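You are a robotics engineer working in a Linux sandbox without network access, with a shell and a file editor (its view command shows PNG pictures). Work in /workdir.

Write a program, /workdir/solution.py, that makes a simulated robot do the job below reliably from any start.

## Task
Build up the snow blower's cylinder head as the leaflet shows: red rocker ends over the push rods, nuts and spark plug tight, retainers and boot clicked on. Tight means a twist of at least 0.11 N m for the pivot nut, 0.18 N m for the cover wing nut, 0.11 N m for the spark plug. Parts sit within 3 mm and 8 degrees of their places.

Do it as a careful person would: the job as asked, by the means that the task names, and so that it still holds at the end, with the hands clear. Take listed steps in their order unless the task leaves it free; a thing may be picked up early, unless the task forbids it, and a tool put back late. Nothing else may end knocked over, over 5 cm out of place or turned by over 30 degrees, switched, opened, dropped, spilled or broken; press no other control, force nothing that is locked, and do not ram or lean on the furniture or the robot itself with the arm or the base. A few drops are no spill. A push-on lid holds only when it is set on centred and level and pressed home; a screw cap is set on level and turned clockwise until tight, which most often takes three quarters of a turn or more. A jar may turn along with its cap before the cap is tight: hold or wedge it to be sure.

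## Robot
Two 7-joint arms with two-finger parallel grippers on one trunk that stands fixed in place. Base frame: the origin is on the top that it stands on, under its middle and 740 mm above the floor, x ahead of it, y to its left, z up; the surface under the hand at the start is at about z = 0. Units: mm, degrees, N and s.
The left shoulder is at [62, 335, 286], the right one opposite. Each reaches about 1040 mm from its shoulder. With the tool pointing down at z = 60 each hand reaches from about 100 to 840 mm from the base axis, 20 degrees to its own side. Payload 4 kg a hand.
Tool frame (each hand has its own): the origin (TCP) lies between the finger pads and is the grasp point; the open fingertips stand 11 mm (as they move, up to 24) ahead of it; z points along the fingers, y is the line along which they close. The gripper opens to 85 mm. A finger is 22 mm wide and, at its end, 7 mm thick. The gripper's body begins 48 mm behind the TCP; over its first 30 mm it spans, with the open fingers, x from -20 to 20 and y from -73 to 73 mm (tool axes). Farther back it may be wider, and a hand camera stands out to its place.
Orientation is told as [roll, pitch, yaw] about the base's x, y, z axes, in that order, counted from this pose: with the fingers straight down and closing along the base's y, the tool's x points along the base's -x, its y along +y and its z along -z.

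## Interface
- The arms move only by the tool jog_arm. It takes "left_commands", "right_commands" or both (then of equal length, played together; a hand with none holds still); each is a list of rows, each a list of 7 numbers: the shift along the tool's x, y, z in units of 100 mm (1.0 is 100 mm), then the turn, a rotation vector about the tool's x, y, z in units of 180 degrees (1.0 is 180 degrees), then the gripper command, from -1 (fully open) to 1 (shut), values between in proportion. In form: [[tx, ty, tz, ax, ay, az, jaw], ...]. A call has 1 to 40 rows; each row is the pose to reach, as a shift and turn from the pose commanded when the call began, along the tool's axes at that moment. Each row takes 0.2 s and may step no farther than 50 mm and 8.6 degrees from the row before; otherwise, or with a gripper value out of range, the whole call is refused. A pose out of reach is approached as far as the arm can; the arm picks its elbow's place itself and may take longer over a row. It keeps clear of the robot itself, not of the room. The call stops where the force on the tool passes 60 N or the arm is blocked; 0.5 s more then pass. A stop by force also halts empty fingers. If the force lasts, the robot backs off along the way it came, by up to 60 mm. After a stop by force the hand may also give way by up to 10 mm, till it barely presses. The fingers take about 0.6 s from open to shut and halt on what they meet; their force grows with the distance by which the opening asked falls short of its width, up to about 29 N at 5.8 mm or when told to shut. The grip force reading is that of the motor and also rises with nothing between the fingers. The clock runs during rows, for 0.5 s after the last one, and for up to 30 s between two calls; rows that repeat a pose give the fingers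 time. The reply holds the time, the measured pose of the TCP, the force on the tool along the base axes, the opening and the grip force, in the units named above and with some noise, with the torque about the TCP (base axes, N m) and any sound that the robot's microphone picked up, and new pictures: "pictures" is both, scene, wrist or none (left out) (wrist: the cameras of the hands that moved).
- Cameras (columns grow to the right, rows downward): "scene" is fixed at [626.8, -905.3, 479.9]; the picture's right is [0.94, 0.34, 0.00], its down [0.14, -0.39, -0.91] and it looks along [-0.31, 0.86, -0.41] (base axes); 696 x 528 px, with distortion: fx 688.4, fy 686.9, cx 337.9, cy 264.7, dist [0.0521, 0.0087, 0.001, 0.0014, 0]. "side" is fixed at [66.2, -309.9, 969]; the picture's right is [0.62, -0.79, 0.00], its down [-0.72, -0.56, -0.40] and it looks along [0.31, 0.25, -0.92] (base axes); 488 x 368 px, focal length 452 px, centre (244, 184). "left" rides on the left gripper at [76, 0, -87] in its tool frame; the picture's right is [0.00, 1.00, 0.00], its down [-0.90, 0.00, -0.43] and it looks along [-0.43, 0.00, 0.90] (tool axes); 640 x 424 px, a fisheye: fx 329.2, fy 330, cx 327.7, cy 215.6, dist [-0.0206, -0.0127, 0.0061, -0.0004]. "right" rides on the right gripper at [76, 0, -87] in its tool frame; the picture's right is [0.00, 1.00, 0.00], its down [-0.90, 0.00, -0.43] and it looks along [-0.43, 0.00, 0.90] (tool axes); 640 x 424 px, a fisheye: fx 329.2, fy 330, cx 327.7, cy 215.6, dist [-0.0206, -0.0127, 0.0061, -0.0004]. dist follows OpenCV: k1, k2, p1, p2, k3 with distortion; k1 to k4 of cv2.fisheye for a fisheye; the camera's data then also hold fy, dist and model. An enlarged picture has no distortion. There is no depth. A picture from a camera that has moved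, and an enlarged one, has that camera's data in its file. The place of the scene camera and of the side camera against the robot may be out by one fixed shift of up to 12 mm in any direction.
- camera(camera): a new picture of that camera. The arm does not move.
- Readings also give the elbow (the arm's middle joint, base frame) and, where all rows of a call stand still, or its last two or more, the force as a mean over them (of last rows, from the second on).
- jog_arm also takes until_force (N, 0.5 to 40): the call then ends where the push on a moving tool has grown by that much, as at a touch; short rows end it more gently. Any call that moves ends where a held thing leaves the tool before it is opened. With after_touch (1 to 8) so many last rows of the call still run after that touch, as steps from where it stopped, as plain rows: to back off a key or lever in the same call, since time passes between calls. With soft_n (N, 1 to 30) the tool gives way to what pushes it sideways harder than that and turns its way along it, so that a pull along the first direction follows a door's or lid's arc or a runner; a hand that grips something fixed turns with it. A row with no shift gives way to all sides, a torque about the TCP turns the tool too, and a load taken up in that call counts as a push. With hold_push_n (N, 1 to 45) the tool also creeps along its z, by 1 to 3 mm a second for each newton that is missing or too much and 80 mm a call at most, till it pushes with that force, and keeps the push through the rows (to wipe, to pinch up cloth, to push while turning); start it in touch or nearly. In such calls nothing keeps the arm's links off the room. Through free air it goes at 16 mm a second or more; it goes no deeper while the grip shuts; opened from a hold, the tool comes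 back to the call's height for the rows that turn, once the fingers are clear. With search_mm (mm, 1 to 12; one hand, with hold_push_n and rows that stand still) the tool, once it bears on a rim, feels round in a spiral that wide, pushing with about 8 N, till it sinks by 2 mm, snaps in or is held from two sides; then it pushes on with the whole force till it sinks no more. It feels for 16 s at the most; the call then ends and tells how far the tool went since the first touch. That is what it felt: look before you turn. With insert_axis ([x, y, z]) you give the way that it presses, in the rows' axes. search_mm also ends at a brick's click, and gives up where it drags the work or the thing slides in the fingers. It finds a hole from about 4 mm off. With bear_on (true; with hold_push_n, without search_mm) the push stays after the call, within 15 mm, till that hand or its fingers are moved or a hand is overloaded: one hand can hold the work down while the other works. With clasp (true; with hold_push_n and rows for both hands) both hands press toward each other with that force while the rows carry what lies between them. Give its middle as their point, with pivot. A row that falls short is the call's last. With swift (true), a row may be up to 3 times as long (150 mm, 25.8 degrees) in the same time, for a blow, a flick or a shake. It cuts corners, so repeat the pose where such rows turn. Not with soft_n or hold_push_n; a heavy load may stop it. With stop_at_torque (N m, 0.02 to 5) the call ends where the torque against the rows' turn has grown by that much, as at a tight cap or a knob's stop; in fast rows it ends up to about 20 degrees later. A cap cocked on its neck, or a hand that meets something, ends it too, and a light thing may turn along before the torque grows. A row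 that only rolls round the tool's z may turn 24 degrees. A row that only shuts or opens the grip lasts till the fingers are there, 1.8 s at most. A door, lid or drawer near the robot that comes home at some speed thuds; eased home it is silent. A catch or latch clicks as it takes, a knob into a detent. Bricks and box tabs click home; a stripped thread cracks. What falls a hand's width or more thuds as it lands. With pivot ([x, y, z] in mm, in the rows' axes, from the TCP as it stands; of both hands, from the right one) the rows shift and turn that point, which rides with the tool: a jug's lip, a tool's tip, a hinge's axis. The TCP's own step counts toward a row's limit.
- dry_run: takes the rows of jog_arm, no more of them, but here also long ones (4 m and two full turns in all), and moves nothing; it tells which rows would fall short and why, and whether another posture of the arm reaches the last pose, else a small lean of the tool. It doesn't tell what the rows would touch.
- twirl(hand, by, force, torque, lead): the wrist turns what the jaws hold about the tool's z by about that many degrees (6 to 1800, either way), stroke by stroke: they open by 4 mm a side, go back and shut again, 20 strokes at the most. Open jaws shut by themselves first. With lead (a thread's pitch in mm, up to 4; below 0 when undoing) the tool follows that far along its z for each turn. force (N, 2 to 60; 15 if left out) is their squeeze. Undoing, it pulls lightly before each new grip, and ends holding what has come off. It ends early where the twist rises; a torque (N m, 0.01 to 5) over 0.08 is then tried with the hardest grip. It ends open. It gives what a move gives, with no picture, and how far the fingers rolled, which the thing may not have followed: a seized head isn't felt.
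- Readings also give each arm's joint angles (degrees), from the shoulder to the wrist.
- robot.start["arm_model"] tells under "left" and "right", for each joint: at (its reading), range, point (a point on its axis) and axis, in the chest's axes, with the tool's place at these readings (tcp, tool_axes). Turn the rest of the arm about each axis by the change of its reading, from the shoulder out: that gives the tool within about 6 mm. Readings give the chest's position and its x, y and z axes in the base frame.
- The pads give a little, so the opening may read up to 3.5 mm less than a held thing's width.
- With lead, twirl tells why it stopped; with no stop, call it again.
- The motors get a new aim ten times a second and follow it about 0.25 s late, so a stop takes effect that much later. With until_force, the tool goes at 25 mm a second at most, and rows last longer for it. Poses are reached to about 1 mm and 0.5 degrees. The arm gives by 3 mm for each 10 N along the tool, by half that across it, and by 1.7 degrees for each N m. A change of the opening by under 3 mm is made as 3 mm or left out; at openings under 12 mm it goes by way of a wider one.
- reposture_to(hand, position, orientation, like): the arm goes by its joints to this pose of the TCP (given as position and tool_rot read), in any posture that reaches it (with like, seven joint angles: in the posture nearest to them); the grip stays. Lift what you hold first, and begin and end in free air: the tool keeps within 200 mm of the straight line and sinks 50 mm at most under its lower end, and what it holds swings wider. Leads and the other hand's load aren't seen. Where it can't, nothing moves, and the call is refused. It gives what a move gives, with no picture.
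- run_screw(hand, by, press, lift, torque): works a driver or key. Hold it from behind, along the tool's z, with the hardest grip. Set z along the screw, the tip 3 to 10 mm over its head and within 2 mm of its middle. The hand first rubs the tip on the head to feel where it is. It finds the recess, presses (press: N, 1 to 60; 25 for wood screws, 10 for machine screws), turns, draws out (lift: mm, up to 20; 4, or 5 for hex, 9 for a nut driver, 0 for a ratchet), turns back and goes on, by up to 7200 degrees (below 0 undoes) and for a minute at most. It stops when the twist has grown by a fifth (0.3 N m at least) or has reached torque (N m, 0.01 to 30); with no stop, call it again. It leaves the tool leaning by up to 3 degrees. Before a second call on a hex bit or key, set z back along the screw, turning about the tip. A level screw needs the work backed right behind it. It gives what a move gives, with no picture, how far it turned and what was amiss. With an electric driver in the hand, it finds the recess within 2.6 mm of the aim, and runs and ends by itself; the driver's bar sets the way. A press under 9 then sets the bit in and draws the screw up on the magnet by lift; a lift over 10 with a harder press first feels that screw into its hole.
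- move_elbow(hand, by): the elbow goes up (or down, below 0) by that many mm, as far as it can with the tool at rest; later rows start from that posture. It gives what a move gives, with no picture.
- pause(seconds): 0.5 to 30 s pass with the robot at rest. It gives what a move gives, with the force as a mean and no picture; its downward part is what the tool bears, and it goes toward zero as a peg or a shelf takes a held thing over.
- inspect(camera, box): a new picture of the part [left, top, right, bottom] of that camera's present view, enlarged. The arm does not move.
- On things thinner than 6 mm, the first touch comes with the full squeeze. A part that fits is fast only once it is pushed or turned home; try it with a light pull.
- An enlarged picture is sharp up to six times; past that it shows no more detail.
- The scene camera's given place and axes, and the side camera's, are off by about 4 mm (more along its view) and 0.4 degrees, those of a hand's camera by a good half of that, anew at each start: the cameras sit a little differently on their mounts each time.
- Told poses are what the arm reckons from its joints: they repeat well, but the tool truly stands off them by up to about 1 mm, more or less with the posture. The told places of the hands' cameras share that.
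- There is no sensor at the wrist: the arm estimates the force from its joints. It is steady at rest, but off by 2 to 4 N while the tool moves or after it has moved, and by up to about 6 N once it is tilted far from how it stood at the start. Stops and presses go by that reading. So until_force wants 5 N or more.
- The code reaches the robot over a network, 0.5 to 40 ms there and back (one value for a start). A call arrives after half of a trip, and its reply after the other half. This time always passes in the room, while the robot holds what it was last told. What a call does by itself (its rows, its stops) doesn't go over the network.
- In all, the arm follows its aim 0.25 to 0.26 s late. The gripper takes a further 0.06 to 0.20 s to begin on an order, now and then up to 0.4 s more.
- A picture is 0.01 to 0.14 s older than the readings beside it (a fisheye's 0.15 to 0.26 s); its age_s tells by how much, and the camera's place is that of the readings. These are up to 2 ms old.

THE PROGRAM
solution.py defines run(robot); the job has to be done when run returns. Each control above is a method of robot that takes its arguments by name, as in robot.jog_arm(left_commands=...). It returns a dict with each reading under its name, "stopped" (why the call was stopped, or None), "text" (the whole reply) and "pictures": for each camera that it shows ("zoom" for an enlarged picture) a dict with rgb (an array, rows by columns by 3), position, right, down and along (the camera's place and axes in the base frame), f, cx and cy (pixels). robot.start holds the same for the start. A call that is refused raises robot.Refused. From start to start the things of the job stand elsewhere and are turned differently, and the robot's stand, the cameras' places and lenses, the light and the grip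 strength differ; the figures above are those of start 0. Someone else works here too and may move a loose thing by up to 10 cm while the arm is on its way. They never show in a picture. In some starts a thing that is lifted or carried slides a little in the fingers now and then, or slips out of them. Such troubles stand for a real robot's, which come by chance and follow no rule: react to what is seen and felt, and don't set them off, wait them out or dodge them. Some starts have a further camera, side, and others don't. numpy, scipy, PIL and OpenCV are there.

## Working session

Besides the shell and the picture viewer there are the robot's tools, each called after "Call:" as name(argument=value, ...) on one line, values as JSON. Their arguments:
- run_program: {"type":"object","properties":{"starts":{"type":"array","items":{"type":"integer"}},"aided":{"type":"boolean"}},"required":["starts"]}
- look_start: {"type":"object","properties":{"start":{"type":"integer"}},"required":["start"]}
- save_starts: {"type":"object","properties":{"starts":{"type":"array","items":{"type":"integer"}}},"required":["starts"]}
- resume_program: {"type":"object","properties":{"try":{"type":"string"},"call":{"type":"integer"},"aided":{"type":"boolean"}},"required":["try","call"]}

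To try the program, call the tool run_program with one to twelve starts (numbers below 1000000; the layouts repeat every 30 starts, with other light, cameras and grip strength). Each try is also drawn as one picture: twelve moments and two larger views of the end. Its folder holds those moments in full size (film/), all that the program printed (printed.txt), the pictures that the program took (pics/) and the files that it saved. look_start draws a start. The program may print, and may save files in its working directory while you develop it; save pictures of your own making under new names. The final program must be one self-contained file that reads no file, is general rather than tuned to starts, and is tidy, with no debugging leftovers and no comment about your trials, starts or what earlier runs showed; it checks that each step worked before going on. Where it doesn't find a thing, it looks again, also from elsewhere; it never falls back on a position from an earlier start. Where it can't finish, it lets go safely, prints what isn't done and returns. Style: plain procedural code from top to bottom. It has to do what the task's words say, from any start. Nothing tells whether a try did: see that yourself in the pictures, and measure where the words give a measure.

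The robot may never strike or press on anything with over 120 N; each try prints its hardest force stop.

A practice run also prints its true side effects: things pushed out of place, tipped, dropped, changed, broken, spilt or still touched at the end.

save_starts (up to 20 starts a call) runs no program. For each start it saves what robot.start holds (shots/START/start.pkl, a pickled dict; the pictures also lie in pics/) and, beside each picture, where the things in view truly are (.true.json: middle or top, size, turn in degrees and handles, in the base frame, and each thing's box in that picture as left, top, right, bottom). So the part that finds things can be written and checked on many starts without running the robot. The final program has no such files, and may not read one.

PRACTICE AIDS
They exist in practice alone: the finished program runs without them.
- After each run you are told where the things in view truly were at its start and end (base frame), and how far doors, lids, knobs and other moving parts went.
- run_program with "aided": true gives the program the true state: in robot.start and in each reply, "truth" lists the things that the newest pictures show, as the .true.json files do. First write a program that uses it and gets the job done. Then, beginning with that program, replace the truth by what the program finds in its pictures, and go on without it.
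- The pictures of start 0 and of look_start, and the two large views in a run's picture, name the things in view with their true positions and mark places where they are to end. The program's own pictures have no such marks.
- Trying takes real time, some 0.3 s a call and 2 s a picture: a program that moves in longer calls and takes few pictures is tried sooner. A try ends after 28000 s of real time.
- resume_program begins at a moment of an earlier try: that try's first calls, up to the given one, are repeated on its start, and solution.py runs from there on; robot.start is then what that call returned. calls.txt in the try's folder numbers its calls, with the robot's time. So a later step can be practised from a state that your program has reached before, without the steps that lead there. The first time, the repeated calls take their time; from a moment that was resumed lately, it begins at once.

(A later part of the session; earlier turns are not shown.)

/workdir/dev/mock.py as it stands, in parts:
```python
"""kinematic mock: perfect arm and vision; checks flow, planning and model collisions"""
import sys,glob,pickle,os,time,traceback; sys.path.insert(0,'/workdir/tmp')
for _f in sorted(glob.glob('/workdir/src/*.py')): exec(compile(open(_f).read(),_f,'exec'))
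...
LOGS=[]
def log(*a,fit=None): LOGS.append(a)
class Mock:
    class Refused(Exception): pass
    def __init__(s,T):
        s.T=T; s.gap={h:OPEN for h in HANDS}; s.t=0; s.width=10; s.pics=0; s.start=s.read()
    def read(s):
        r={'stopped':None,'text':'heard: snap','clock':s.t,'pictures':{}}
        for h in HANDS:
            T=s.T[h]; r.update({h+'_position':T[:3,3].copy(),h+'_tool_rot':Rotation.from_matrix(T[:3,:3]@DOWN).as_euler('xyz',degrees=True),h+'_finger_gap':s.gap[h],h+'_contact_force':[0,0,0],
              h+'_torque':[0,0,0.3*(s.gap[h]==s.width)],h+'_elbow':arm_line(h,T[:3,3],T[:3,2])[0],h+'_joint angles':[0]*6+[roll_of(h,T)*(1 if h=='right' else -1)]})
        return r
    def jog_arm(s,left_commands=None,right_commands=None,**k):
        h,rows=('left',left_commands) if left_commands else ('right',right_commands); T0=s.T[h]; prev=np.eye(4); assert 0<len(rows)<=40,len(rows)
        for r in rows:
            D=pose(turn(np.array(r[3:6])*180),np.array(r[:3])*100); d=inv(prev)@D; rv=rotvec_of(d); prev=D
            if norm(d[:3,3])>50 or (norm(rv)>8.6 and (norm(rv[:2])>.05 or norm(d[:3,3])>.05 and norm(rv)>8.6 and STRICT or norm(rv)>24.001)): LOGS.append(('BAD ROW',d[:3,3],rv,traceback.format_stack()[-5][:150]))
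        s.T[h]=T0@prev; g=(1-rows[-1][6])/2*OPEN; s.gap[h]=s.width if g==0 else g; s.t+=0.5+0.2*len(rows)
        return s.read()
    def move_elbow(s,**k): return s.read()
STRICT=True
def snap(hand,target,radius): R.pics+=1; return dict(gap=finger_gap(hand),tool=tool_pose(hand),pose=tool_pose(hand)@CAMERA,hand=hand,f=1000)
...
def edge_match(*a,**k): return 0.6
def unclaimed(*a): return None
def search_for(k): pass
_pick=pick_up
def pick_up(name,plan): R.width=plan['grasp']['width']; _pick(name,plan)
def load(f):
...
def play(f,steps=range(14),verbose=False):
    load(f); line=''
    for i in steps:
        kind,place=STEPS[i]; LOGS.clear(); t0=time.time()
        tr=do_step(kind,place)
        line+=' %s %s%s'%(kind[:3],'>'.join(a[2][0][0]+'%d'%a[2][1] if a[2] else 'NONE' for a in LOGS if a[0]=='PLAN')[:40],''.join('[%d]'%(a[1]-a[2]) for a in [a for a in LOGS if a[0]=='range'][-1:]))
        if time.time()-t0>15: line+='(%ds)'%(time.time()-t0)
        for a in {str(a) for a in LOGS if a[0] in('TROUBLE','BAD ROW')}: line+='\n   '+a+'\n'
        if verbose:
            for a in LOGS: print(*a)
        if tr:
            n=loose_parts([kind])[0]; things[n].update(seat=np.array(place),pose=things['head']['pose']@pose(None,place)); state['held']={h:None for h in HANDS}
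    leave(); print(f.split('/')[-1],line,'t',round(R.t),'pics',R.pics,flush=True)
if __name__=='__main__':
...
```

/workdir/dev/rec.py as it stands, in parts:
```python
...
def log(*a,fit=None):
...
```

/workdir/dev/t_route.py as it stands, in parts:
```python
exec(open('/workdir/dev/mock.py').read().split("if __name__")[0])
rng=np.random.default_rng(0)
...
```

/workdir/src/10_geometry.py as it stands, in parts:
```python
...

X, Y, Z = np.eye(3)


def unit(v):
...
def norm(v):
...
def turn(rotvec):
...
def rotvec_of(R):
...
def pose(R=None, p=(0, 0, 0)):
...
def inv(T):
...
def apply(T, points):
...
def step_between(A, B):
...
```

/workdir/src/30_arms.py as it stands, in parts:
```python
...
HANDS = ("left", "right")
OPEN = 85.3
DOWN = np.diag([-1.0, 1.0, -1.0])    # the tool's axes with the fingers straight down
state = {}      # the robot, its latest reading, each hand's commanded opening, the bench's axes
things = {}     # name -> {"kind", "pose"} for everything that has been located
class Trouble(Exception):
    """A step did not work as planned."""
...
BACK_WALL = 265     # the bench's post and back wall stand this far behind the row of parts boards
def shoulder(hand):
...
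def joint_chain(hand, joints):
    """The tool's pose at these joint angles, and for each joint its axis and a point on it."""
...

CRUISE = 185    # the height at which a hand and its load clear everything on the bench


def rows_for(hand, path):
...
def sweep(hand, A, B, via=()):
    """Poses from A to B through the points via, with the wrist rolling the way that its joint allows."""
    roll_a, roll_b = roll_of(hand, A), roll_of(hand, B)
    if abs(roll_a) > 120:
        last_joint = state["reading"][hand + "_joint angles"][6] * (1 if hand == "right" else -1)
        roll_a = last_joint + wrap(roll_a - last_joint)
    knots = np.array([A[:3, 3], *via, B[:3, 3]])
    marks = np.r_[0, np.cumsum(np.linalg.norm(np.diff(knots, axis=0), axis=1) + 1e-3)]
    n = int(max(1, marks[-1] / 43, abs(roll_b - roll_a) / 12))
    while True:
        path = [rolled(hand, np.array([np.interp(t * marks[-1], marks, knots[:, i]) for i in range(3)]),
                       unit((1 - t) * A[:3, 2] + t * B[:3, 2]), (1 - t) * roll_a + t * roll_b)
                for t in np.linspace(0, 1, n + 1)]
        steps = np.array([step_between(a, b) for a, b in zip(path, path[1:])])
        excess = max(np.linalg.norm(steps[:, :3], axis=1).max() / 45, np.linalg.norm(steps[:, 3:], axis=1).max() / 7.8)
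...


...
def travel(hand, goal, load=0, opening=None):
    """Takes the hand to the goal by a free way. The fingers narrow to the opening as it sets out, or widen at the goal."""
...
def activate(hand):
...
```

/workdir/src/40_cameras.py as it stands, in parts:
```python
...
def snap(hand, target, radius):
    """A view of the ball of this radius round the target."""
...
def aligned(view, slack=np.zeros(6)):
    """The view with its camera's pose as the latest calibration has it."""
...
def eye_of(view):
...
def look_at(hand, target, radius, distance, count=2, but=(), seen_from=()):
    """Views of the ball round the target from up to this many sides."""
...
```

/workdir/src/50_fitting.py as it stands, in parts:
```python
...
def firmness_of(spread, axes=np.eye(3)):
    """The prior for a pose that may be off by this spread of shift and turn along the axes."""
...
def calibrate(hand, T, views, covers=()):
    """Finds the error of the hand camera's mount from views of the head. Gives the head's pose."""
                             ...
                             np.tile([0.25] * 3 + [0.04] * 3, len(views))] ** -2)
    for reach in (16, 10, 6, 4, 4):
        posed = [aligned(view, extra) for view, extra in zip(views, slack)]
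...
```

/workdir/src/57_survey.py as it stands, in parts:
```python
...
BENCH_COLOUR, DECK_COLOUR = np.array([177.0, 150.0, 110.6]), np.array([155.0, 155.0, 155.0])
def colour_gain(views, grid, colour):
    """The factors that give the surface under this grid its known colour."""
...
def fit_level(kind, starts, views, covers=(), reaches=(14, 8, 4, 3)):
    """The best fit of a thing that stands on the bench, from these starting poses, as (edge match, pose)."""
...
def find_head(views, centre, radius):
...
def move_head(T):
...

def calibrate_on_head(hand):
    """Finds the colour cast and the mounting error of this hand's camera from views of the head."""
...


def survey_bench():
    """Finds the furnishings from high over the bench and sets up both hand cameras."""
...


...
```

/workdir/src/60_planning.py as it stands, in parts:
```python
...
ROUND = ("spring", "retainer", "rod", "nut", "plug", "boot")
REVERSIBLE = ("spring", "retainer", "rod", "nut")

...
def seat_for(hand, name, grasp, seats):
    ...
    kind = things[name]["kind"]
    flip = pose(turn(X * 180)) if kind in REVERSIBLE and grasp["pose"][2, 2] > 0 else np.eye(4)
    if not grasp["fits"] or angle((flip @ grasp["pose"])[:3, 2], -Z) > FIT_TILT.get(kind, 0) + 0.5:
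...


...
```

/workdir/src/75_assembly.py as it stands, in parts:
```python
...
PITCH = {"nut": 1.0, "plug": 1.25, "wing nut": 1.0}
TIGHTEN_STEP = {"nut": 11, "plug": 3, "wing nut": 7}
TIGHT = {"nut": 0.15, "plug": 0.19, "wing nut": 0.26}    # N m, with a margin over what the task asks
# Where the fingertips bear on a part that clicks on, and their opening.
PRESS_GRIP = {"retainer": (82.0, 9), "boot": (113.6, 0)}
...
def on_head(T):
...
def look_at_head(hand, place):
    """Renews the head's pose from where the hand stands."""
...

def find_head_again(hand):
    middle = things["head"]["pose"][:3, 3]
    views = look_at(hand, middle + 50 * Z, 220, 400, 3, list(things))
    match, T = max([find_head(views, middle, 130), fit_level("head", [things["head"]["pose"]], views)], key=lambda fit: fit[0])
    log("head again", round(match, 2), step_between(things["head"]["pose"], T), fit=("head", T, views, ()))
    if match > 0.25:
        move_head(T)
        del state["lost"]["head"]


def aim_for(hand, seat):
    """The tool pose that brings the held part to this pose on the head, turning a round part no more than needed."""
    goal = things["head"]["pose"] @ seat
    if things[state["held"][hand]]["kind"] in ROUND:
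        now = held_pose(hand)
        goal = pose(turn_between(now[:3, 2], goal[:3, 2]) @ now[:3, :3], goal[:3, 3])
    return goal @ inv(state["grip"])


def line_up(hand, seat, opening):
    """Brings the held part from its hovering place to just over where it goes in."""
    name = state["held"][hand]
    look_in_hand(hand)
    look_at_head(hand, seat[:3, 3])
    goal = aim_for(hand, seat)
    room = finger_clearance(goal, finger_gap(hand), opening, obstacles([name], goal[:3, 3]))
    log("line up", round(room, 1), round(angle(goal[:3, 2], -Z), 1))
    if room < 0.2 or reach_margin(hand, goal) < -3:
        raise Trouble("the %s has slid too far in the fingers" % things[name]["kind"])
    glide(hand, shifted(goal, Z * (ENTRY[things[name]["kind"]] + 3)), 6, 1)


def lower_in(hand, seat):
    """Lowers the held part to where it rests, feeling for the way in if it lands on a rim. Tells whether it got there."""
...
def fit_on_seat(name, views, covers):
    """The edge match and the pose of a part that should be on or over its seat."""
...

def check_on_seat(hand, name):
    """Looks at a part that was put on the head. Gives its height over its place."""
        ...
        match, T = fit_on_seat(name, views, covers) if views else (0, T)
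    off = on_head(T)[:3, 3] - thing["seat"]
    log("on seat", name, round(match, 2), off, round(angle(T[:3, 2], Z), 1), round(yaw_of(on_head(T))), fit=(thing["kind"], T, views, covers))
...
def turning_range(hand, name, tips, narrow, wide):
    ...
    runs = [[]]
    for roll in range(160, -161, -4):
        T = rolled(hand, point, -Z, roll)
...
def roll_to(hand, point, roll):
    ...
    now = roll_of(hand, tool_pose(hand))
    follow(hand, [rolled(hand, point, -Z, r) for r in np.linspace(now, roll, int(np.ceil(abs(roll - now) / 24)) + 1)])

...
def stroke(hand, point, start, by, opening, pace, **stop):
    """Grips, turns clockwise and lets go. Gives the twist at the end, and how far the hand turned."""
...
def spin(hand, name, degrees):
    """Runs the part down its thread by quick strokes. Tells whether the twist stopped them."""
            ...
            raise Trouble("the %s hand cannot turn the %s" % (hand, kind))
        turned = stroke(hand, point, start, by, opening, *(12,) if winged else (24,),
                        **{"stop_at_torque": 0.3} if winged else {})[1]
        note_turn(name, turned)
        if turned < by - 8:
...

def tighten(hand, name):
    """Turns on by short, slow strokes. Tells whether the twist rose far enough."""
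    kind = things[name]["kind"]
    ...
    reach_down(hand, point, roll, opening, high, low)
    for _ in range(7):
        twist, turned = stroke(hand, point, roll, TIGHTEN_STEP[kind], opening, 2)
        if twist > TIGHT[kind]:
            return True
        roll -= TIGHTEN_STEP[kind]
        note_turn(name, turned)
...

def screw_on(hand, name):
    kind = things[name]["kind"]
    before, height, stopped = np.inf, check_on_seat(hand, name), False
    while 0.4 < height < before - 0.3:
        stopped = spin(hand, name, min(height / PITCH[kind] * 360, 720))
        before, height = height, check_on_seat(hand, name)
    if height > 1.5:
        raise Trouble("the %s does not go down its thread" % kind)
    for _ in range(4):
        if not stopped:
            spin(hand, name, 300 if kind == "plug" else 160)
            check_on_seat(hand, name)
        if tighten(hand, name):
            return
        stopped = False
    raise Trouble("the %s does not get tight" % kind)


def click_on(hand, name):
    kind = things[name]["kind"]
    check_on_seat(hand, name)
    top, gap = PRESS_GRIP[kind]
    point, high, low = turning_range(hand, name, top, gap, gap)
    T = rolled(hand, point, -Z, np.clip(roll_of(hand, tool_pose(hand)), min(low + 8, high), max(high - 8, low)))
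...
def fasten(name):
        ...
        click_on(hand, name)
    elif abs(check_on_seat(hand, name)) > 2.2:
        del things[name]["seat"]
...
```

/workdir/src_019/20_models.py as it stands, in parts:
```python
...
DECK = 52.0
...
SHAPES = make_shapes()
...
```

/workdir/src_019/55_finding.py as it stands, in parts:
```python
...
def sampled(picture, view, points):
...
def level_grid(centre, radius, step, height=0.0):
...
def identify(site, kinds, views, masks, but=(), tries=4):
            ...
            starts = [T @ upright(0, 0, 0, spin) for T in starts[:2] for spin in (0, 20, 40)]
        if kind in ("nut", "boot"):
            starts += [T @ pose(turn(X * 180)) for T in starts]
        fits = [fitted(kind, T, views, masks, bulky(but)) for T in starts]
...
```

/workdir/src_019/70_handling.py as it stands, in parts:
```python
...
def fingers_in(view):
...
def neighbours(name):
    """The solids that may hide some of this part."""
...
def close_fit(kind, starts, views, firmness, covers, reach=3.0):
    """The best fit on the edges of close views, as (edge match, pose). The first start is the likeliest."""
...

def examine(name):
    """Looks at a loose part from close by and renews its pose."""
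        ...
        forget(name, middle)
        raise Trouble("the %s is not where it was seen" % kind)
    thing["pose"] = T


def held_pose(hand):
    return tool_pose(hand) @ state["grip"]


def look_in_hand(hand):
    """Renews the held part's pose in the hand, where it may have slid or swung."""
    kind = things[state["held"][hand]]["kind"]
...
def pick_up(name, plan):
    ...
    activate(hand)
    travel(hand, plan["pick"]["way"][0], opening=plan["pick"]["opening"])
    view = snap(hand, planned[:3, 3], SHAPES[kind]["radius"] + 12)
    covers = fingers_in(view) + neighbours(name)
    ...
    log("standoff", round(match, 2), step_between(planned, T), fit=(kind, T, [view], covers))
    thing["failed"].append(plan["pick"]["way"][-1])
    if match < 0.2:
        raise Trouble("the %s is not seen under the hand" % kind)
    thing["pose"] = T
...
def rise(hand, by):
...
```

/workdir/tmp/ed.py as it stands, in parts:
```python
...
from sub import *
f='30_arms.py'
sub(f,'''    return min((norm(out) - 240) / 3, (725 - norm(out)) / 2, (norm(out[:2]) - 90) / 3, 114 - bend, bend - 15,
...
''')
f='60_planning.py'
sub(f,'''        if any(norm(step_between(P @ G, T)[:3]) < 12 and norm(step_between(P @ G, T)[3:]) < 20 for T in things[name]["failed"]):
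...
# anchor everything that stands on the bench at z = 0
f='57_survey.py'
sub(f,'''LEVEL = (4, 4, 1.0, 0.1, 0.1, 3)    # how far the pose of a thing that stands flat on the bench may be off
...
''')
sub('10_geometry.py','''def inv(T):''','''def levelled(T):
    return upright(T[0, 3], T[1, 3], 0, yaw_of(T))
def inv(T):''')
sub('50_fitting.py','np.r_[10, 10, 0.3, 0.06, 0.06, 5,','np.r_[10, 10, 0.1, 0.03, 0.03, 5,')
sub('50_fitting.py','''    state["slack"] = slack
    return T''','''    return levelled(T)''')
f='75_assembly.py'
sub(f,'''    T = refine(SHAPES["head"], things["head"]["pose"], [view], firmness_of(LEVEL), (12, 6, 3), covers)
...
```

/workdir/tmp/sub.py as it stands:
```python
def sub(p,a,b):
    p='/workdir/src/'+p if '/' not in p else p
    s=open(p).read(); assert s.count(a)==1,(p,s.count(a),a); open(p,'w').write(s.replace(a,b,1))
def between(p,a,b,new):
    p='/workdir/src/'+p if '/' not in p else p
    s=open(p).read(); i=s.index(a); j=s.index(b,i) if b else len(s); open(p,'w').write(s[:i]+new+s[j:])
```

```bash
cd /workdir; awk '/=====STEP 8/,/=====STEP 9/' runs/019_start0/log.txt | tail -32 | cut -c1-200; cat runs/019_start0/printed.txt; ls runs/019_start0 | grep -v -E "^(v|o)[0-9]"
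```

```text
on seat nut 1 0.65 [-0.07  0.05 -0.3 ] 0.2 15
range 56 -28 56
#397 jog_arm left {'left_commands': 5} t 636.8 p [353.2, -172.1, 130.9] r [0.7, 0.2, 176.2] F [0.7, 0.2, 1.9] T [0.37, 0.03, -0.05] g 22.4 1.3 q [72, 46, 25, 73, -20, 64, -42] 
#398 jog_arm left {'left_commands': 8} t 639.3 p [353.4, -169.5, 129.8] r [0.2, 0.0, 164.9] F [-0.4, 7.0, 2.5] T [0.29, -0.02, 0.0] g 16.8 29.2 q [70, 46, 22, 72, -17, 64, -32] 
#399 jog_arm left {'left_commands': 1} t 640.7 p [353.4, -169.6, 129.9] r [0.2, 0.0, 165.0] F [-0.5, 0.3, 0.6] T [0.09, -0.22, -0.04] g 22.0 0.1 q [70, 46, 22, 72, -17, 64, -32] 
stroke 56 11 12 16.8 0.04
#400 jog_arm left {'left_commands': 2} t 641.6 p [354.4, -172.1, 130.2] r [0.2, 0.0, 165.0] F [-0.5, -1.0, 2.0] T [0.28, -0.01, -0.12] g 22.0 0.1 q [70, 46, 22, 72, -17, 65, -33] 
#401 jog_arm left {'left_commands': 8} t 644.0 p [354.6, -170.2, 129.8] r [0.1, 0.4, 154.5] F [2.6, 2.6, -0.7] T [0.07, 0.03, 0.11] g 16.8 28.4 q [69, 46, 19, 72, -15, 64, -24] 
#402 jog_arm left {'left_commands': 1} t 644.9 p [353.6, -172.1, 129.9] r [0.4, 0.0, 154.0] F [-0.1, -1.2, 1.0] T [0.18, 0.09, 0.04] g 22.0 0.1 q [69, 46, 19, 72, -15, 64, -23] 
stroke 45 11 11 16.8 0.07
#403 jog_arm left {'left_commands': 2} t 645.9 p [354.2, -169.4, 130.2] r [0.1, 0.3, 154.5] F [-0.6, -0.9, -0.3] T [0.13, 0.0, -0.08] g 22.0 0.0 q [69, 46, 19, 73, -15, 64, -24] 
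#404 jog_arm left {'left_commands': 8} t 648.4 p [354.1, -169.7, 130.1] r [0.2, 0.2, 143.8] F [-2.3, -2.9, -1.3] T [0.09, 0.0, 0.05] g 16.8 28.5 q [68, 46, 16, 72, -13, 64, -14] 
#405 jog_arm left {'left_commands': 1} t 649.8 p [354.2, -169.5, 130.8] r [0.2, 0.2, 143.8] F [0.3, -2.5, -0.8] T [0.29, 0.11, 0.05] g 22.0 0.0 q [68, 46, 16, 72, -13, 64, -14] 
stroke 34 11 11 16.8 0.0
#406 jog_arm left {'left_commands': 2} t 650.8 p [353.2, -168.7, 129.5] r [-0.3, 0.1, 143.5] F [0.1, 0.7, 0.7] T [-0.02, -0.06, -0.01] g 22.0 0.1 q [68, 46, 16, 72, -12, 64, -14] 
#407 jog_arm left {'left_commands': 8} t 653.3 p [352.9, -169.2, 129.1] r [-0.3, -0.1, 132.3] F [-1.7, -2.4, 0.1] T [0.16, 0.22, 0.16] g 16.8 29.2 q [66, 46, 13, 72, -10, 64, -5] 
#408 jog_arm left {'left_commands': 1} t 654.2 p [354.3, -168.6, 129.3] r [-0.3, -0.1, 132.3] F [0.8, -0.5, -0.5] T [0.06, 0.06, 0.08] g 21.6 0.0 q [66, 46, 13, 72, -10, 64, -5] 
stroke 23 11 11 16.8 0.08
#409 jog_arm left {'left_commands': 2} t 655.2 p [353.5, -170.2, 130.3] r [-0.3, -0.1, 132.3] F [-0.1, -1.0, 1.6] T [0.23, 0.09, 0.13] g 22.0 0.0 q [66, 46, 13, 72, -10, 64, -5] 
#410 jog_arm left {'left_commands': 8} t 658.3 p [353.9, -170.1, 129.8] r [0.0, 0.1, 121.5] F [1.7, -1.9, 1.4] T [0.3, 0.24, 0.08] g 16.8 28.6 q [65, 45, 10, 72, -8, 63, 5] 
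#411 jog_arm left {'left_commands': 1} t 660.5 p [353.8, -169.9, 130.0] r [0.0, 0.1, 121.5] F [0.6, 0.6, 0.3] T [-0.09, 0.05, 0.0] g 22.0 0.1 q [65, 45, 10, 72, -8, 63, 5] 
stroke 12 11 11 16.8 0.08
#412 jog_arm left {'left_commands': 2} t 661.4 p [353.3, -168.9, 130.1] r [0.0, 0.1, 121.5] F [0.4, 0.5, -0.8] T [-0.06, 0.04, 0.06] g 22.0 0.2 q [65, 45, 10, 72, -8, 63, 5] 
#413 jog_arm left {'left_commands': 8} t 663.9 p [353.4, -169.0, 130.0] r [0.2, 0.0, 110.6] F [1.3, -2.1, 1.0] T [0.26, 0.33, 0.11] g 16.8 28.4 q [63, 45, 7, 72, -6, 63, 14] 
#414 jog_arm left {'left_commands': 1} t 664.9 p [353.4, -169.0, 129.9] r [0.2, 0.0, 110.6] F [1.4, -1.9, 0.9] T [0.32, 0.31, 0.16] g 22.0 0.0 q [63, 45, 7, 72, -6, 63, 14] 
stroke 1 11 11 16.8 -0.05
#415 jog_arm left {'left_commands': 2} t 665.8 p [353.4, -169.0, 130.0] r [0.2, 0.0, 110.6] F [1.4, -2.0, 1.0] T [0.31, 0.29, 0.14] g 22.0 0.1 q [63, 45, 7, 72, -6, 63, 14] 
#416 jog_arm left {'left_commands': 8} t 668.4 p [353.4, -169.1, 129.9] r [-0.1, 0.1, 99.3] F [-3.7, -2.3, 0.7] T [0.02, -0.13, 0.26] g 16.8 28.2 q [62, 45, 6, 72, -4, 63, 24] 
#417 jog_arm left {'left_commands': 1} t 669.3 p [354.2, -169.0, 130.7] r [-0.1, 0.1, 99.3] F [-0.6, -3.2, 0.2] T [0.51, -0.17, 0.1] g 22.0 0.0 q [62, 45, 6, 72, -4, 63, 24] 
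stroke -10 11 11 16.8 0.16
CHECKPOINT 9 417
=====STEP 9 nut t 669.3 real 1435
The cylinder head is built up.
real 3283 cpu 88 views 201 troubles 2
calls.txt
cp_0.pkl
cp_1.pkl
cp_10.pkl
cp_11.pkl
cp_12.pkl
cp_13.pkl
cp_2.pkl
cp_3.pkl
cp_4.pkl
cp_5.pkl
cp_6.pkl
cp_7.pkl
cp_8.pkl
cp_9.pkl
film
film.png
log.txt
pics
printed.txt
solution.py
```

```bash
cd /workdir; cat > tmp/e21.py <<'EOF'
from sub import *
# 1. calibration
sub('50_fitting.py','for reach in (16, 10, 6, 4, 4):','for reach in (16, 10, 6, 4, 16, 10, 6, 4, 4):')
# 2. roll rate
sub('75_assembly.py','int(np.ceil(abs(roll - now) / 24)) + 1','int(np.ceil(abs(roll - now) / ROLL_STEP)) + 1')
sub('75_assembly.py','''        turned = stroke(hand, point, start, by, opening, *(12,) if winged else (24,),
                        **{"stop_at_torque": 0.3} if winged else {})[1]
''','''        turned = stroke(hand, point, start, by, opening, ROLL_STEP, **{"stop_at_torque": 0.3} if winged else {})[1]
''')
sub('30_arms.py','''CRUISE = 185    # the height at which a hand and its load clear everything on the bench
''','''CRUISE = 185    # the height at which a hand and its load clear everything on the bench
ROLL_STEP = 12  # the roll a row that the last joint can follow by itself
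''')
sub('30_arms.py','abs(roll_b - roll_a) / 12))','abs(roll_b - roll_a) / ROLL_STEP))')
# 3. nut
sub('60_planning.py','REVERSIBLE = ("spring", "retainer", "rod", "nut")','REVERSIBLE = ("spring", "retainer", "rod")')
sub('55_finding.py','if kind in ("nut", "boot"):','if kind == "boot":')
sub('70_handling.py','''def examine(name):''','''def nut_uprightness(T, view):
    """Above 0 if the view confirms the way up of this pose of a nut, whose underside is countersunk; 0 if it can't tell."""
    facing = unit(eye_of(view) - T[:3, 3]) @ T[:3, 2]
    if abs(facing) < 0.25:
        return 0.0
    rays = np.array([turn(Z * azimuth) @ X for azimuth in np.arange(0, 360, 7.5)])
    centres = level_grid((0, 0), 0.5, 0.125, 6.3 * np.sign(facing))[:9, :9].reshape(-1, 1, 3)
    inner, outer = [sampled(view["smooth"], view, apply(T, centres + rays * radius)).mean(axis=2) for radius in (4.2, 4.65)]
    contrast = np.median(np.abs(np.log((inner + 10) / (outer + 10))), axis=1).max()
    log("ring", round(facing, 2), round(contrast, 3))
    return facing * np.clip(0.036 - contrast, -0.02, 0.02)


def examine(name):''')
sub('70_handling.py','''        raise Trouble("the %s is not where it was seen" % kind)
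    thing["pose"] = T
''','''        raise Trouble("the %s is not where it was seen" % kind)
    for _ in range(3) if kind == "nut" else ():
        uprightness = sum(nut_uprightness(T, view) for view in views)
        T = T if uprightness >= 0 else T @ FLIP
        if abs(uprightness) > 0.004:
            break
        views += look_at(state["hand"], T[:3, 3], 35, 180 + size, 1, [name], [eye_of(view) for view in views])
        T = close_fit(kind, [T], views, firmness_of((1, 1, 0.4, 2, 2, 2)), neighbours(name), 1.5)[1]
    thing["pose"] = T
''')
sub('60_planning.py','''flip = pose(turn(X * 180)) if kind in REVERSIBLE''','''flip = FLIP if kind in REVERSIBLE''')
sub('55_finding.py','starts += [T @ pose(turn(X * 180)) for T in starts]','starts += [T @ FLIP for T in starts]')
sub('10_geometry.py','X, Y, Z = np.eye(3)\n','X, Y, Z = np.eye(3)\nFLIP = np.diag([1.0, -1.0, -1.0, 1.0])\n')
# 4. tightness
sub('75_assembly.py','''TIGHT = {"nut": 0.15, "plug": 0.19, "wing nut": 0.26}    # N m, with a margin over what the task asks
''','''# The twist is read with much noise, so the last five strokes have to reach both a peak and a sum (N m).
TIGHT = {"nut": (0.14, 0.35), "plug": (0.22, 0.4), "wing nut": (0.26, 0.4)}
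''')
between('75_assembly.py','    for _ in range(7):\n        twist, turned','        roll -= TIGHTEN_STEP','''    for _ in range(9):
        twist, turned = stroke(hand, point, roll, TIGHTEN_STEP[kind], opening, 2)
        twists.append(twist)
        if max(twists[-5:]) > TIGHT[kind][0] and sum(twists[-5:]) > TIGHT[kind][1]:
            return True
''')
sub('75_assembly.py','''def tighten(hand, name):
    """Turns on by short, slow strokes. Tells whether the twist rose far enough."""''','''def tighten(hand, name, twists):
    """Turns on by short, slow strokes and notes their twists. Tells whether these rose far enough."""''')
between('75_assembly.py','def screw_on','def click_on','''def screw_on(hand, name):
    kind = things[name]["kind"]
    before, height, stopped, twists = np.inf, check_on_seat(hand, name), False, []
    if kind == "nut" and not things[name].get("started") and height < 2 and check_on_seat(hand, name, True) < 2:
        del things[name]["seat"]
        raise Trouble("the nut has slid down its stud without taking the thread")
    things[name]["started"] = True
    while 0.4 < height < before - 0.3:
        stopped = spin(hand, name, min(height / PITCH[kind] * 360, 720))
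        before, height = height, check_on_seat(hand, name)
    if height > 1.5:
        raise Trouble("the %s does not go down its thread" % kind)
    for _ in range(4):
        if not stopped:
            spin(hand, name, 300 if kind == "plug" else 160)
            check_on_seat(hand, name)
        if tighten(hand, name, twists):
            return
        stopped = sum(twists[-5:]) > TIGHT[kind][1] / 2
    raise Trouble("the %s does not get tight" % kind)


''')
# 5. on-seat check
between('75_assembly.py','def check_on_seat','    off = on_head(T)','''def check_on_seat(hand, name, thorough=False):
    """Looks at a part that was put on the head, from more sides if in doubt. Gives its height over its place."""
    thing = things[name]
    look_at_head(hand, thing["seat"])
    size = SHAPES[thing["kind"]]["radius"] + 16
    views = [snap(hand, thing["pose"][:3, 3], size)]
    covers = fingers_in(views[0]) + neighbours(name)
    match, T = fit_on_seat(name, views, covers)
    if match < 0.3 or thorough:
        log("doubt", round(match, 2), fit=(thing["kind"], T, views, covers))
        rise(hand, 45)
        views, covers = look_at(hand, thing["pose"][:3, 3], size, 170 + size, 2, list(things)), neighbours(name)
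        match, T = fit_on_seat(name, views, covers) if views else (match, T)
''')
sub('75_assembly.py','elif abs(check_on_seat(hand, name)) > 2.2:','elif check_on_seat(hand, name) > 2.2 and check_on_seat(hand, name, True) > 2.2:')
# 6. start-up
between('57_survey.py','def calibrate_on_head','def survey_bench','''def find_head_again(hand):
    middle = things["head"]["pose"][:3, 3]
    views = look_at(hand, middle + 50 * Z, 220, 400, 3, list(things))
    if views:
        match, T = max([find_head(views, middle, 130), fit_level("head", [things["head"]["pose"]], views)],
                       key=lambda fit: fit[0])
        log("head again", round(match, 2), step_between(things["head"]["pose"], T), fit=("head", T, views, ()))
        if match > 0.25:
            move_head(T)
            state["lost"].pop("head", None)


def calibrate_on_head(hand):
    """Finds the colour cast and the mounting error of this hand's camera from views of the head."""
    activate(hand)
    state["gain"].setdefault(hand, state["gain"]["right"])
    for _ in range(3):
        middle = things["head"]["pose"][:3, 3]
        views = look_at(hand, middle + 60 * Z, 115, 280, 4, ["head"])
        if not views:
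            return
        before, state["gain"][hand] = state["gain"][hand], colour_gain(views, level_grid(middle, 45, 3, DECK), DECK_COLOUR)
        match, T = find_head(views, middle, 110)
        if match > 0.25 and norm(T[:3, 3] - middle) < 30:
            T = calibrate(hand, T, views)
            log("calibrated", hand, len(views), round(match, 2), state["mount"][hand], step_between(things["head"]["pose"], T), fit=("head", T, [aligned(view) for view in views], ()))
            return move_head(T)
        state["gain"][hand] = before
        find_head_again(hand)
    raise Trouble("the cylinder head was not found again from close by")


''')
between('75_assembly.py','def find_head_again','def aim_for','')
sub('70_handling.py','''    travel(hand, plan["pick"]["way"][0], opening=plan["pick"]["opening"])
''','''    thing["failed"].append(plan["pick"]["way"][-1])
    travel(hand, plan["pick"]["way"][0], opening=plan["pick"]["opening"])
''')
sub('70_handling.py','''    thing["failed"].append(plan["pick"]["way"][-1])
    if match < 0.2:''','''    if match < 0.2:''')
EOF
cd tmp && python3 e21.py; cd ..; ls tmp | head -80 | tr '\n' ' '; python3 - <<'EOF'
import pickle
s=pickle.load(open('/workdir/shots/0/start.pkl','rb')); print(s['arm_model']); print([k for k in s])
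EOF
```

```text
a0.txt a1.txt e21.py ed.py kin.py kin2.py kin3.py lg.sh log.txt m.png m0.png m1.png m2.png mont.py sc0.png sc10.png sc20.png sub.py truth.py {'left': {'at': [21.12, 22.84, -18.94, 68.78, 7.22, 89.53, 141.26], 'range': [[-175.0, 175.0], [-126.0, 126.0], [-175.0, 175.0], [2.0, 145.0], [-175.0, 175.0], [-117.0, 117.0], [-175.0, 175.0]], 'point': [[60.0, 330.0, -128.3], [61.9, 335.0, 0.0], [140.4, 311.5, 193.9], [212.7, 277.2, 388.6], [371.3, 141.8, 387.6], [453.8, 75.4, 386.7], [453.6, 75.2, 219.2]], 'axis': [[0.0, 0.0, -1.0], [0.3604, 0.9328, 0.0], [0.3621, -0.1399, 0.9216], [0.6199, 0.7745, -0.126], [0.78, -0.6257, -0.0087], [0.6258, 0.78, -0.0003], [-0.0006, 0.0001, -1.0]], 'slides': [False, False, False, False, False, False, False], 'tcp': [453.5, 75.3, 77.2], 'tool_axes': [[-1.0, 0.0, 0.0006], [0.0, 1.0, 0.0001], [-0.0006, 0.0001, -1.0]]}, 'right': {'at': [-43.96, 33.04, -82.24, 87.81, 32.85, 87.56, 141.69], 'range': [[-175.0, 175.0], [-126.0, 126.0], [-175.0, 175.0], [2.0, 145.0], [-175.0, 175.0], [-117.0, 117.0], [-175.0, 175.0]], 'point': [[60.0, -330.0, -128.3], [56.3, -333.9, 0.0], [134.4, -418.1, 176.4], [213.8, -493.4, 356.2], [373.9, -359.9, 351.0], [456.8, -294.2, 346.6], [457.1, -294.2, 179.2]], 'axis': [[0.0, 0.0, 1.0], [0.6942, 0.7198, 0.0], [-0.3924, 0.3785, -0.8383], [-0.5042, 0.6738, 0.5402], [-0.7837, -0.6197, 0.0415], [-0.6203, 0.7843, -0.0021], [-0.0022, 0.0009, 1.0]], 'slides': [False, False, False, False, False, False, False], 'tcp': [457.4, -294.3, 37.1], 'tool_axes': [[-1.0, -0.0005, -0.0022], [-0.0005, 1.0, -0.0009], [0.0022, -0.0009, -1.0]]}}
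['stopped', 'text', 'clock', 'left_position', 'left_tool_rot', 'left_contact_force', 'left_torque', 'left_finger_gap', 'left_grasp_force', 'left_joint angles', 'left_elbow', 'right_position', 'right_tool_rot', 'right_contact_force', 'right_torque', 'right_finger_gap', 'right_grasp_force', 'right_joint angles', 'right_elbow', 'chest position', 'chest axes', 'pictures', 'arm_model']
```

```bash
cd /workdir; cat > tmp/e22.py <<'EOF'
from sub import *
between('/workdir/dev/mock.py','class Mock:','STRICT=True','''S0=pickle.load(open('/workdir/shots/0/start.pkl','rb'))
def jac(h,q):
    T,ax,pt=joint_chain(h,q); return T,np.c_[np.radians(np.cross(ax,T[:3,3]-pt)),ax].T,pt
def ik(h,q,G,n=2):
    q=q.copy()
    for _ in range(n):
        T,J,_=jac(h,q); e=step_between(T,G); e/=max(1,norm(e[:3])/60,norm(e[3:])/15); W=np.r_[.2,.2,.2,1,1,1]; J=J*W[:,None]
        q+=J.T@np.linalg.solve(J@J.T+1e-4*np.eye(6),e*W)
    return q
LIM=np.array(S0['arm_model']['left']['range'])
class Mock:
    class Refused(Exception): pass
    def __init__(s,T):
        state['arm model']=S0['arm_model']; state['reading']={'chest position':S0['chest position']}; s.q={}; s.worst=-999; s.unwinds=0
        for h in HANDS:
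            o=T[h][:3,3]-shoulder(h); s.q[h]=ik(h,np.array([np.degrees(np.arctan2(o[1],o[0]))*(1 if h=='right' else -1),3,0,100,0,77,0.]),T[h],20)
        s.T=T; s.gap={h:OPEN for h in HANDS}; s.t=0; s.width=10; s.pics=0; s.start=s.read()
    def read(s):
        r={'stopped':None,'text':'heard: snap','clock':s.t,'pictures':{},'arm_model':S0['arm_model'],'chest position':S0['chest position']}
        for h in HANDS:
            T=s.T[h]; r.update({h+'_position':T[:3,3].copy(),h+'_tool_rot':Rotation.from_matrix(T[:3,:3]@DOWN).as_euler('xyz',degrees=True),h+'_finger_gap':s.gap[h],h+'_contact_force':[0,0,0],
              h+'_torque':[0,0,0.3*(s.gap[h]==s.width)],h+'_elbow':joint_chain(h,s.q[h])[2][3],h+'_joint angles':s.q[h].copy()})
        return r
    def check(s,h):
        q=s.q[h]; bad=np.flatnonzero((q<LIM[:,0]-1)|(q>LIM[:,1]+1))
        if len(bad): LOGS.append(('BAD ROW','limit',h,bad+1,(q[bad]/10).round()*10))
        if 'bench' in state:
            b=apply(inv(state['bench']),joint_chain(h,q)[2][3])[1]; s.worst=max(s.worst,b)
            if b>BACK_WALL-48: LOGS.append(('BAD ROW','elbow at wall',h,round(b,-1)))
    def jog_arm(s,left_commands=None,right_commands=None,**k):
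        h,rows=('left',left_commands) if left_commands else ('right',right_commands); T0=s.T[h]; prev=np.eye(4); assert 0<len(rows)<=40,len(rows)
        for r in rows:
            D=pose(turn(np.array(r[3:6])*180),np.array(r[:3])*100); d=inv(prev)@D; rv=rotvec_of(d); prev=D
            if norm(d[:3,3])>50 or (norm(rv)>8.6 and (norm(rv[:2])>.05 or norm(d[:3,3])>.05 and norm(rv)>8.6 and STRICT or norm(rv)>24.001)): LOGS.append(('BAD ROW',d[:3,3],rv,traceback.format_stack()[-5][:150]))
            if norm(d[:3,3])>.01 or norm(rv)>.01:
                if norm(d[:3,3])<.05 and norm(rv[:2])<.05: s.q[h]=s.q[h]+np.r_[np.zeros(6),rv[2]*(-1 if h=='right' else 1)]*0.6
                s.q[h]=ik(h,s.q[h],T0@D); s.check(h)
        s.T[h]=T0@prev; g=(1-rows[-1][6])/2*OPEN; s.gap[h]=s.width if g==0 else g; s.t+=0.5+0.2*len(rows)
        return s.read()
    def move_elbow(s,hand,by):
        q=s.q[hand]; z0=joint_chain(hand,q)[2][3][2]
        for i in range(120):
            T,J,pt=jac(hand,q); n=np.linalg.svd(J)[2][-1]; n=n/np.abs(n).max()*2
            c=max([ik(hand,q+k*n,s.T[hand],1) for k in(1,-1)],key=lambda c:joint_chain(hand,c)[2][3][2]); z=joint_chain(hand,c)[2][3][2]
            if z<pt[3][2]+.02 or pt[3][2]>z0+by or (np.abs(c)>173).any(): break
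            q=c; s.t+=.1
        s.q[hand]=q; s.t+=.5; s.check(hand); return s.read()
    def reposture_to(s,hand,position,orientation,like):
        s.T[hand]=pose(turn(Z*orientation[2])@DOWN,position); q=ik(hand,np.array(like,float),s.T[hand],20); s.t+=np.abs(q-s.q[hand]).max()/20; s.q[hand]=q; s.unwinds+=1; return s.read()
''')
sub('/workdir/dev/mock.py',"'pics',R.pics,flush","'pics',R.pics,'unw',R.unwinds,'elbow',round(R.worst),flush")
sub('/workdir/dev/mock.py',"def unclaimed(*a): return None","def unclaimed(*a): return None\ndef nut_uprightness(*a): return .02\n_note=note_turn\ndef fit_on_seat(name,*a): return .6,things[name]['pose']")
EOF
cd tmp && python3 e22.py; cd ../dev; ls worlds* ; export OMP_NUM_THREADS=1; time python3 mock.py worlds/*0.pkl 2>&1 | cut -c1-300
```

```text
0
1
10
14
16
17
18
20
21
22
23
25
28
4
5
6
8
9
Traceback (most recent call last):
  File "/workdir/dev/mock.py", line 93, in <module>
    try: play(f)
         ~~~~^^^
  File "/workdir/dev/mock.py", line 79, in play
    load(f); line=''
    ~~~~^^^
  File "/workdir/dev/mock.py", line 71, in load
    S,Th=pickle.load(open(f,'rb'))[:2]
                     ~~~~^^^^^^^^
FileNotFoundError: [Errno 2] No such file or directory: 'worlds/*0.pkl'
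worlds/*0.pkl
real	0m0.690s
user	0m0.565s
sys	0m0.074s
```

```bash
cd /workdir/dev; export OMP_NUM_THREADS=1; (time python3 mock.py worlds/0 worlds/1 worlds/5 2>&1 | cut -c1-300) > ../tmp/a0.txt 2>&1 & (time python3 mock.py worlds/8 worlds/9 worlds/17 2>&1 | cut -c1-300) > ../tmp/a1.txt 2>&1; wait; cat ../tmp/a0.txt ../tmp/a1.txt
```

```text
/workdir/src/30_arms.py:19: UserWarning: Gimbal lock detected. Setting third angle to zero since it is not possible to uniquely determine all angles.
  reply = getattr(state["robot"], name)(**arguments)
0  spr r1 spr r1 ret r2>l1 ret l1 rod l1 rod l1 roc l1 roc l2>l1
   ('BAD ROW', 'elbow at wall', 'left', np.float64(250.0))

   ('BAD ROW', 'elbow at wall', 'left', np.float64(230.0))

   ('BAD ROW', 'elbow at wall', 'left', np.float64(240.0))
 nut r1[84] nut r1[84] plu r2>r1[312]
   ('BAD ROW', 'limit', 'right', array([7]), array([-180.]))
 cov r1 win r1[312] boo r3>r2>r1 t 902 pics 160 unw 1 elbow 253
1  spr l1 spr l1 ret l1 ret l2>l1 rod l1 rod l1 roc l2>r1
   ('BAD ROW', 'elbow at wall', 'left', np.float64(310.0))

   ('BAD ROW', 'elbow at wall', 'left', np.float64(320.0))

   ('BAD ROW', 'elbow at wall', 'left', np.float64(270.0))

   ('BAD ROW', 'elbow at wall', 'left', np.float64(300.0))

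   ('BAD ROW', 'elbow at wall', 'left', np.float64(240.0))

   ('BAD ROW', 'elbow at wall', 'left', np.float64(280.0))

   ('BAD ROW', 'elbow at wall', 'left', np.float64(260.0))

   ('BAD ROW', 'elbow at wall', 'left', np.float64(290.0))
 roc r1 nut r3>l2>l1[84]
   ('BAD ROW', 'elbow at wall', 'left', np.float64(310.0))

   ('BAD ROW', 'elbow at wall', 'left', np.float64(320.0))

   ('BAD ROW', 'elbow at wall', 'left', np.float64(300.0))

   ('BAD ROW', 'limit', 'left', array([7]), array([190.]))

   ('BAD ROW', 'elbow at wall', 'left', np.float64(250.0))

   ('BAD ROW', 'elbow at wall', 'left', np.float64(240.0))

   ('BAD ROW', 'elbow at wall', 'left', np.float64(280.0))

   ('BAD ROW', 'limit', 'left', array([7]), array([180.]))

   ('BAD ROW', 'elbow at wall', 'left', np.float64(260.0))

   ('BAD ROW', 'elbow at wall', 'left', np.float64(290.0))
 nut l1[84] plu r3>r2>r1[312] cov r1 win r1[312] boo r2>r1
   ('BAD ROW', 'limit', 'right', array([7]), array([180.]))
 t 1038 pics 168 unw 1 elbow 319
5  spr r1 spr r2>l1
   ('BAD ROW', 'limit', 'right', array([6]), array([120.]))

   ('BAD ROW', 'limit', 'right', array([6]), array([130.]))

   ('BAD ROW', 'limit', 'right', array([7]), array([-180.]))
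 ret l1 ret l1 rod l1 rod l1 roc l1 roc l1 nut l1[84] nut l1[80] plu r2>r1[312]
   ('BAD ROW', 'limit', 'right', array([7]), array([180.]))
 cov r1 win r1[312] boo r3>r2>r1
   ('BAD ROW', 'limit', 'right', array([7]), array([-180.]))

   ('BAD ROW', 'limit', 'right', array([5]), array([180.]))
 t 944 pics 156 unw 2 elbow 185

real	2m11.760s
user	2m9.890s
sys	0m0.599s
/workdir/src/30_arms.py:19: UserWarning: Gimbal lock detected. Setting third angle to zero since it is not possible to uniquely determine all angles.
  reply = getattr(state["robot"], name)(**arguments)
8  spr r1 spr r1 ret r2>l1 ret r1 rod r1 rod r1 roc r1 roc r1 nut r2>l1[84]
   ('BAD ROW', 'limit', 'right', array([7]), array([180.]))

   ('BAD ROW', 'limit', 'right', array([7]), array([200.]))

   ('BAD ROW', 'limit', 'right', array([7]), array([190.]))
 nut l1[80] plu l2>r1[312](23s) cov r1 win r1[312] boo r2>r1
   ('BAD ROW', 'limit', 'right', array([7]), array([-190.]))

   ('BAD ROW', 'limit', 'right', array([7]), array([-180.]))
 t 962 pics 156 unw 0 elbow 216
9  spr r1 spr r1 ret r1 ret r1 rod r1 rod r1 roc r1 roc r1 nut r1[84] nut r1[84] plu r2>r1[312]
   ('BAD ROW', 'limit', 'right', array([7]), array([-180.]))
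 cov r1 win r1[312] boo r3>r2>r1
   ('BAD ROW', 'limit', 'right', array([7]), array([-190.]))

   ('BAD ROW', 'limit', 'right', array([7]), array([-180.]))
 t 828 pics 152 unw 0 elbow 129
17  spr r1 spr r2>r1 ret l1 ret l1 rod l1 rod l1 roc l1 roc r1 nut r1[84] nut r2>r1[84] plu r3>r2>r1[312]
   ('BAD ROW', 'limit', 'right', array([7]), array([180.]))
 cov r1 win l1[312] boo l3>l2>l1(35s) t 1004 pics 164 unw 0 elbow 107

real	2m34.293s
user	2m33.302s
sys	0m0.613s
```

```bash
cd /workdir/dev; export OMP_NUM_THREADS=1; sed -i 's/for roll in range(160, -161, -4):/for roll in range(148, -149, -4):/' ../src/75_assembly.py
python3 - <<'EOF'
import sys; sys.path.insert(0,'/workdir/tmp')
from sub import *
sub('/workdir/dev/mock.py',"LOGS.append(('BAD ROW','limit',h,bad+1,(q[bad]/10).round()*10))","s.bad('limit %s q%d'%(h,bad[0]+1),abs(q[bad[0]]))")
sub('/workdir/dev/mock.py',"LOGS.append(('BAD ROW','elbow at wall',h,round(b,-1)))","s.bad('wall '+h,b)")
sub('/workdir/dev/mock.py',"    def check(s,h):","""    def bad(s,k,v):
        k+=' '+'<'.join(f.name for f in traceback.extract_stack()[::-1] if 'src' in f.filename and f.name not in('control','follow','fit_part','do_step'))[:46]
        BAD[k]=max(BAD.get(k,0),round(v))
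        if TRACE: print(k,round(v),s.q[state['hand']].round(),s.T[state['hand']][:3,3],s.T[state['hand']][:3,2])
    def check(s,h):""")
sub('/workdir/dev/mock.py',"STRICT=True","STRICT=True; BAD={}; TRACE=os.environ.get('TRACE')\nimport warnings; warnings.simplefilter('ignore')")
sub('/workdir/dev/mock.py',"        if verbose:","        if BAD: line+='\\n   %s\\n'%BAD; BAD.clear()\n        if verbose:")
EOF
cat > ../tmp/t.py <<'EOF'
import sys; sys.path.insert(0,'/workdir/dev')
from mock import *
import mock
play('worlds/1',range(0,9))
EOF
TRACE=1 python3 ../tmp/t.py | cut -c1-250 | awk 'NR%2==1 || /{/'
```

```text
wall left park<activate<examine<next_move 242 [131. -11.  70.  92.  12.  83. -12.] [276.5   80.95 326.  ] [ 0. -0. -1.]
wall left park<activate<examine<next_move 276 [125. -15.  55.  85.  19.  85. -18.] [276.5   80.95 326.  ] [ 0. -0. -1.]
wall left park<activate<examine<next_move 298 [121. -19.  44.  80.  27.  82. -23.] [276.5   80.95 326.  ] [ 0. -0. -1.]
wall left park<activate<examine<next_move 313 [118. -21.  35.  78.  36.  75. -26.] [276.5   80.95 326.  ] [ 0. -0. -1.]
wall left park<activate<examine<next_move 318 [115. -22.  30.  77.  44.  66. -29.] [276.5   80.95 326.  ] [ 0. -0. -1.]
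wall left park<activate<examine<next_move 311 [115. -21.  30.  74.  49.  56. -30.] [276.5   80.95 326.  ] [ 0. -0. -1.]
wall left park<activate<examine<next_move 290 [118. -18.  35.  66.  50.  48. -29.] [276.5   80.95 326.  ] [ 0. -0. -1.]
wall left activate<examine<next_move 290 [ 14. -13.  36.  61.  36.  42. -20.] [ 412.29 -684.81  896.  ] [ 0.7  -0.71 -0.  ]
wall left activate<examine<next_move 311 [ 14. -13.  36.  61.  36.  42. -20.] [ 412.29 -684.81  896.  ] [ 0.7  -0.71 -0.  ]
wall left activate<examine<next_move 319 [ 14. -13.  36.  61.  36.  42. -20.] [ 412.29 -684.81  896.  ] [ 0.7  -0.71 -0.  ]
wall left activate<examine<next_move 314 [ 14. -13.  36.  61.  36.  42. -20.] [ 412.29 -684.81  896.  ] [ 0.7  -0.71 -0.  ]
wall left activate<examine<next_move 299 [ 14. -13.  36.  61.  36.  42. -20.] [ 412.29 -684.81  896.  ] [ 0.7  -0.71 -0.  ]
wall left activate<examine<next_move 276 [ 14. -13.  36.  61.  36.  42. -20.] [ 412.29 -684.81  896.  ] [ 0.7  -0.71 -0.  ]
wall left activate<examine<next_move 242 [ 14. -13.  36.  61.  36.  42. -20.] [ 412.29 -684.81  896.  ] [ 0.7  -0.71 -0.  ]
limit left q7 travel<set_down 181 [  59.   47.    0.  134. -119.   52.  181.] [  92.42 -141.52  202.78] [-0.25 -0.5  -0.83]
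limit left q7 glide<set_down 185 [  59.   51.    1.  134. -122.   54.  185.] [  96.27 -136.02   65.22] [-0.39 -0.67 -0.63]
limit left q7 glide<set_down 187 [  59.   53.    1.  133. -123.   55.  187.] [  96.27 -136.02   31.22] [-0.39 -0.67 -0.63]
limit left q7 glide<set_down 187 [  59.   54.    1.  133. -123.   56.  187.] [  96.27 -136.02   31.22] [-0.39 -0.67 -0.63]
limit left q7 rise<set_down 186 [  59.   53.    1.  133. -122.   55.  186.] [  96.27 -136.02   24.72] [-0.39 -0.67 -0.63]
limit left q7 rise<set_down 183 [  59.   48.    0.  134. -120.   53.  183.] [  96.27 -136.02   24.72] [-0.39 -0.67 -0.63]
1  spr l1 spr l1 ret l1 ret l2>l1 rod l1 rod l1 roc l2>r1
   {'wall left park<activate<examine<next_move': 318}
 roc r1 nut r3>l2>l1[84]
   {'wall left activate<examine<next_move': 319, 'limit left q7 travel<set_down': 181, 'limit left q7 glide<set_down': 187, 'limit left q7 rise<set_down': 187}
 t 519 pics 98 unw 1 elbow 319
```

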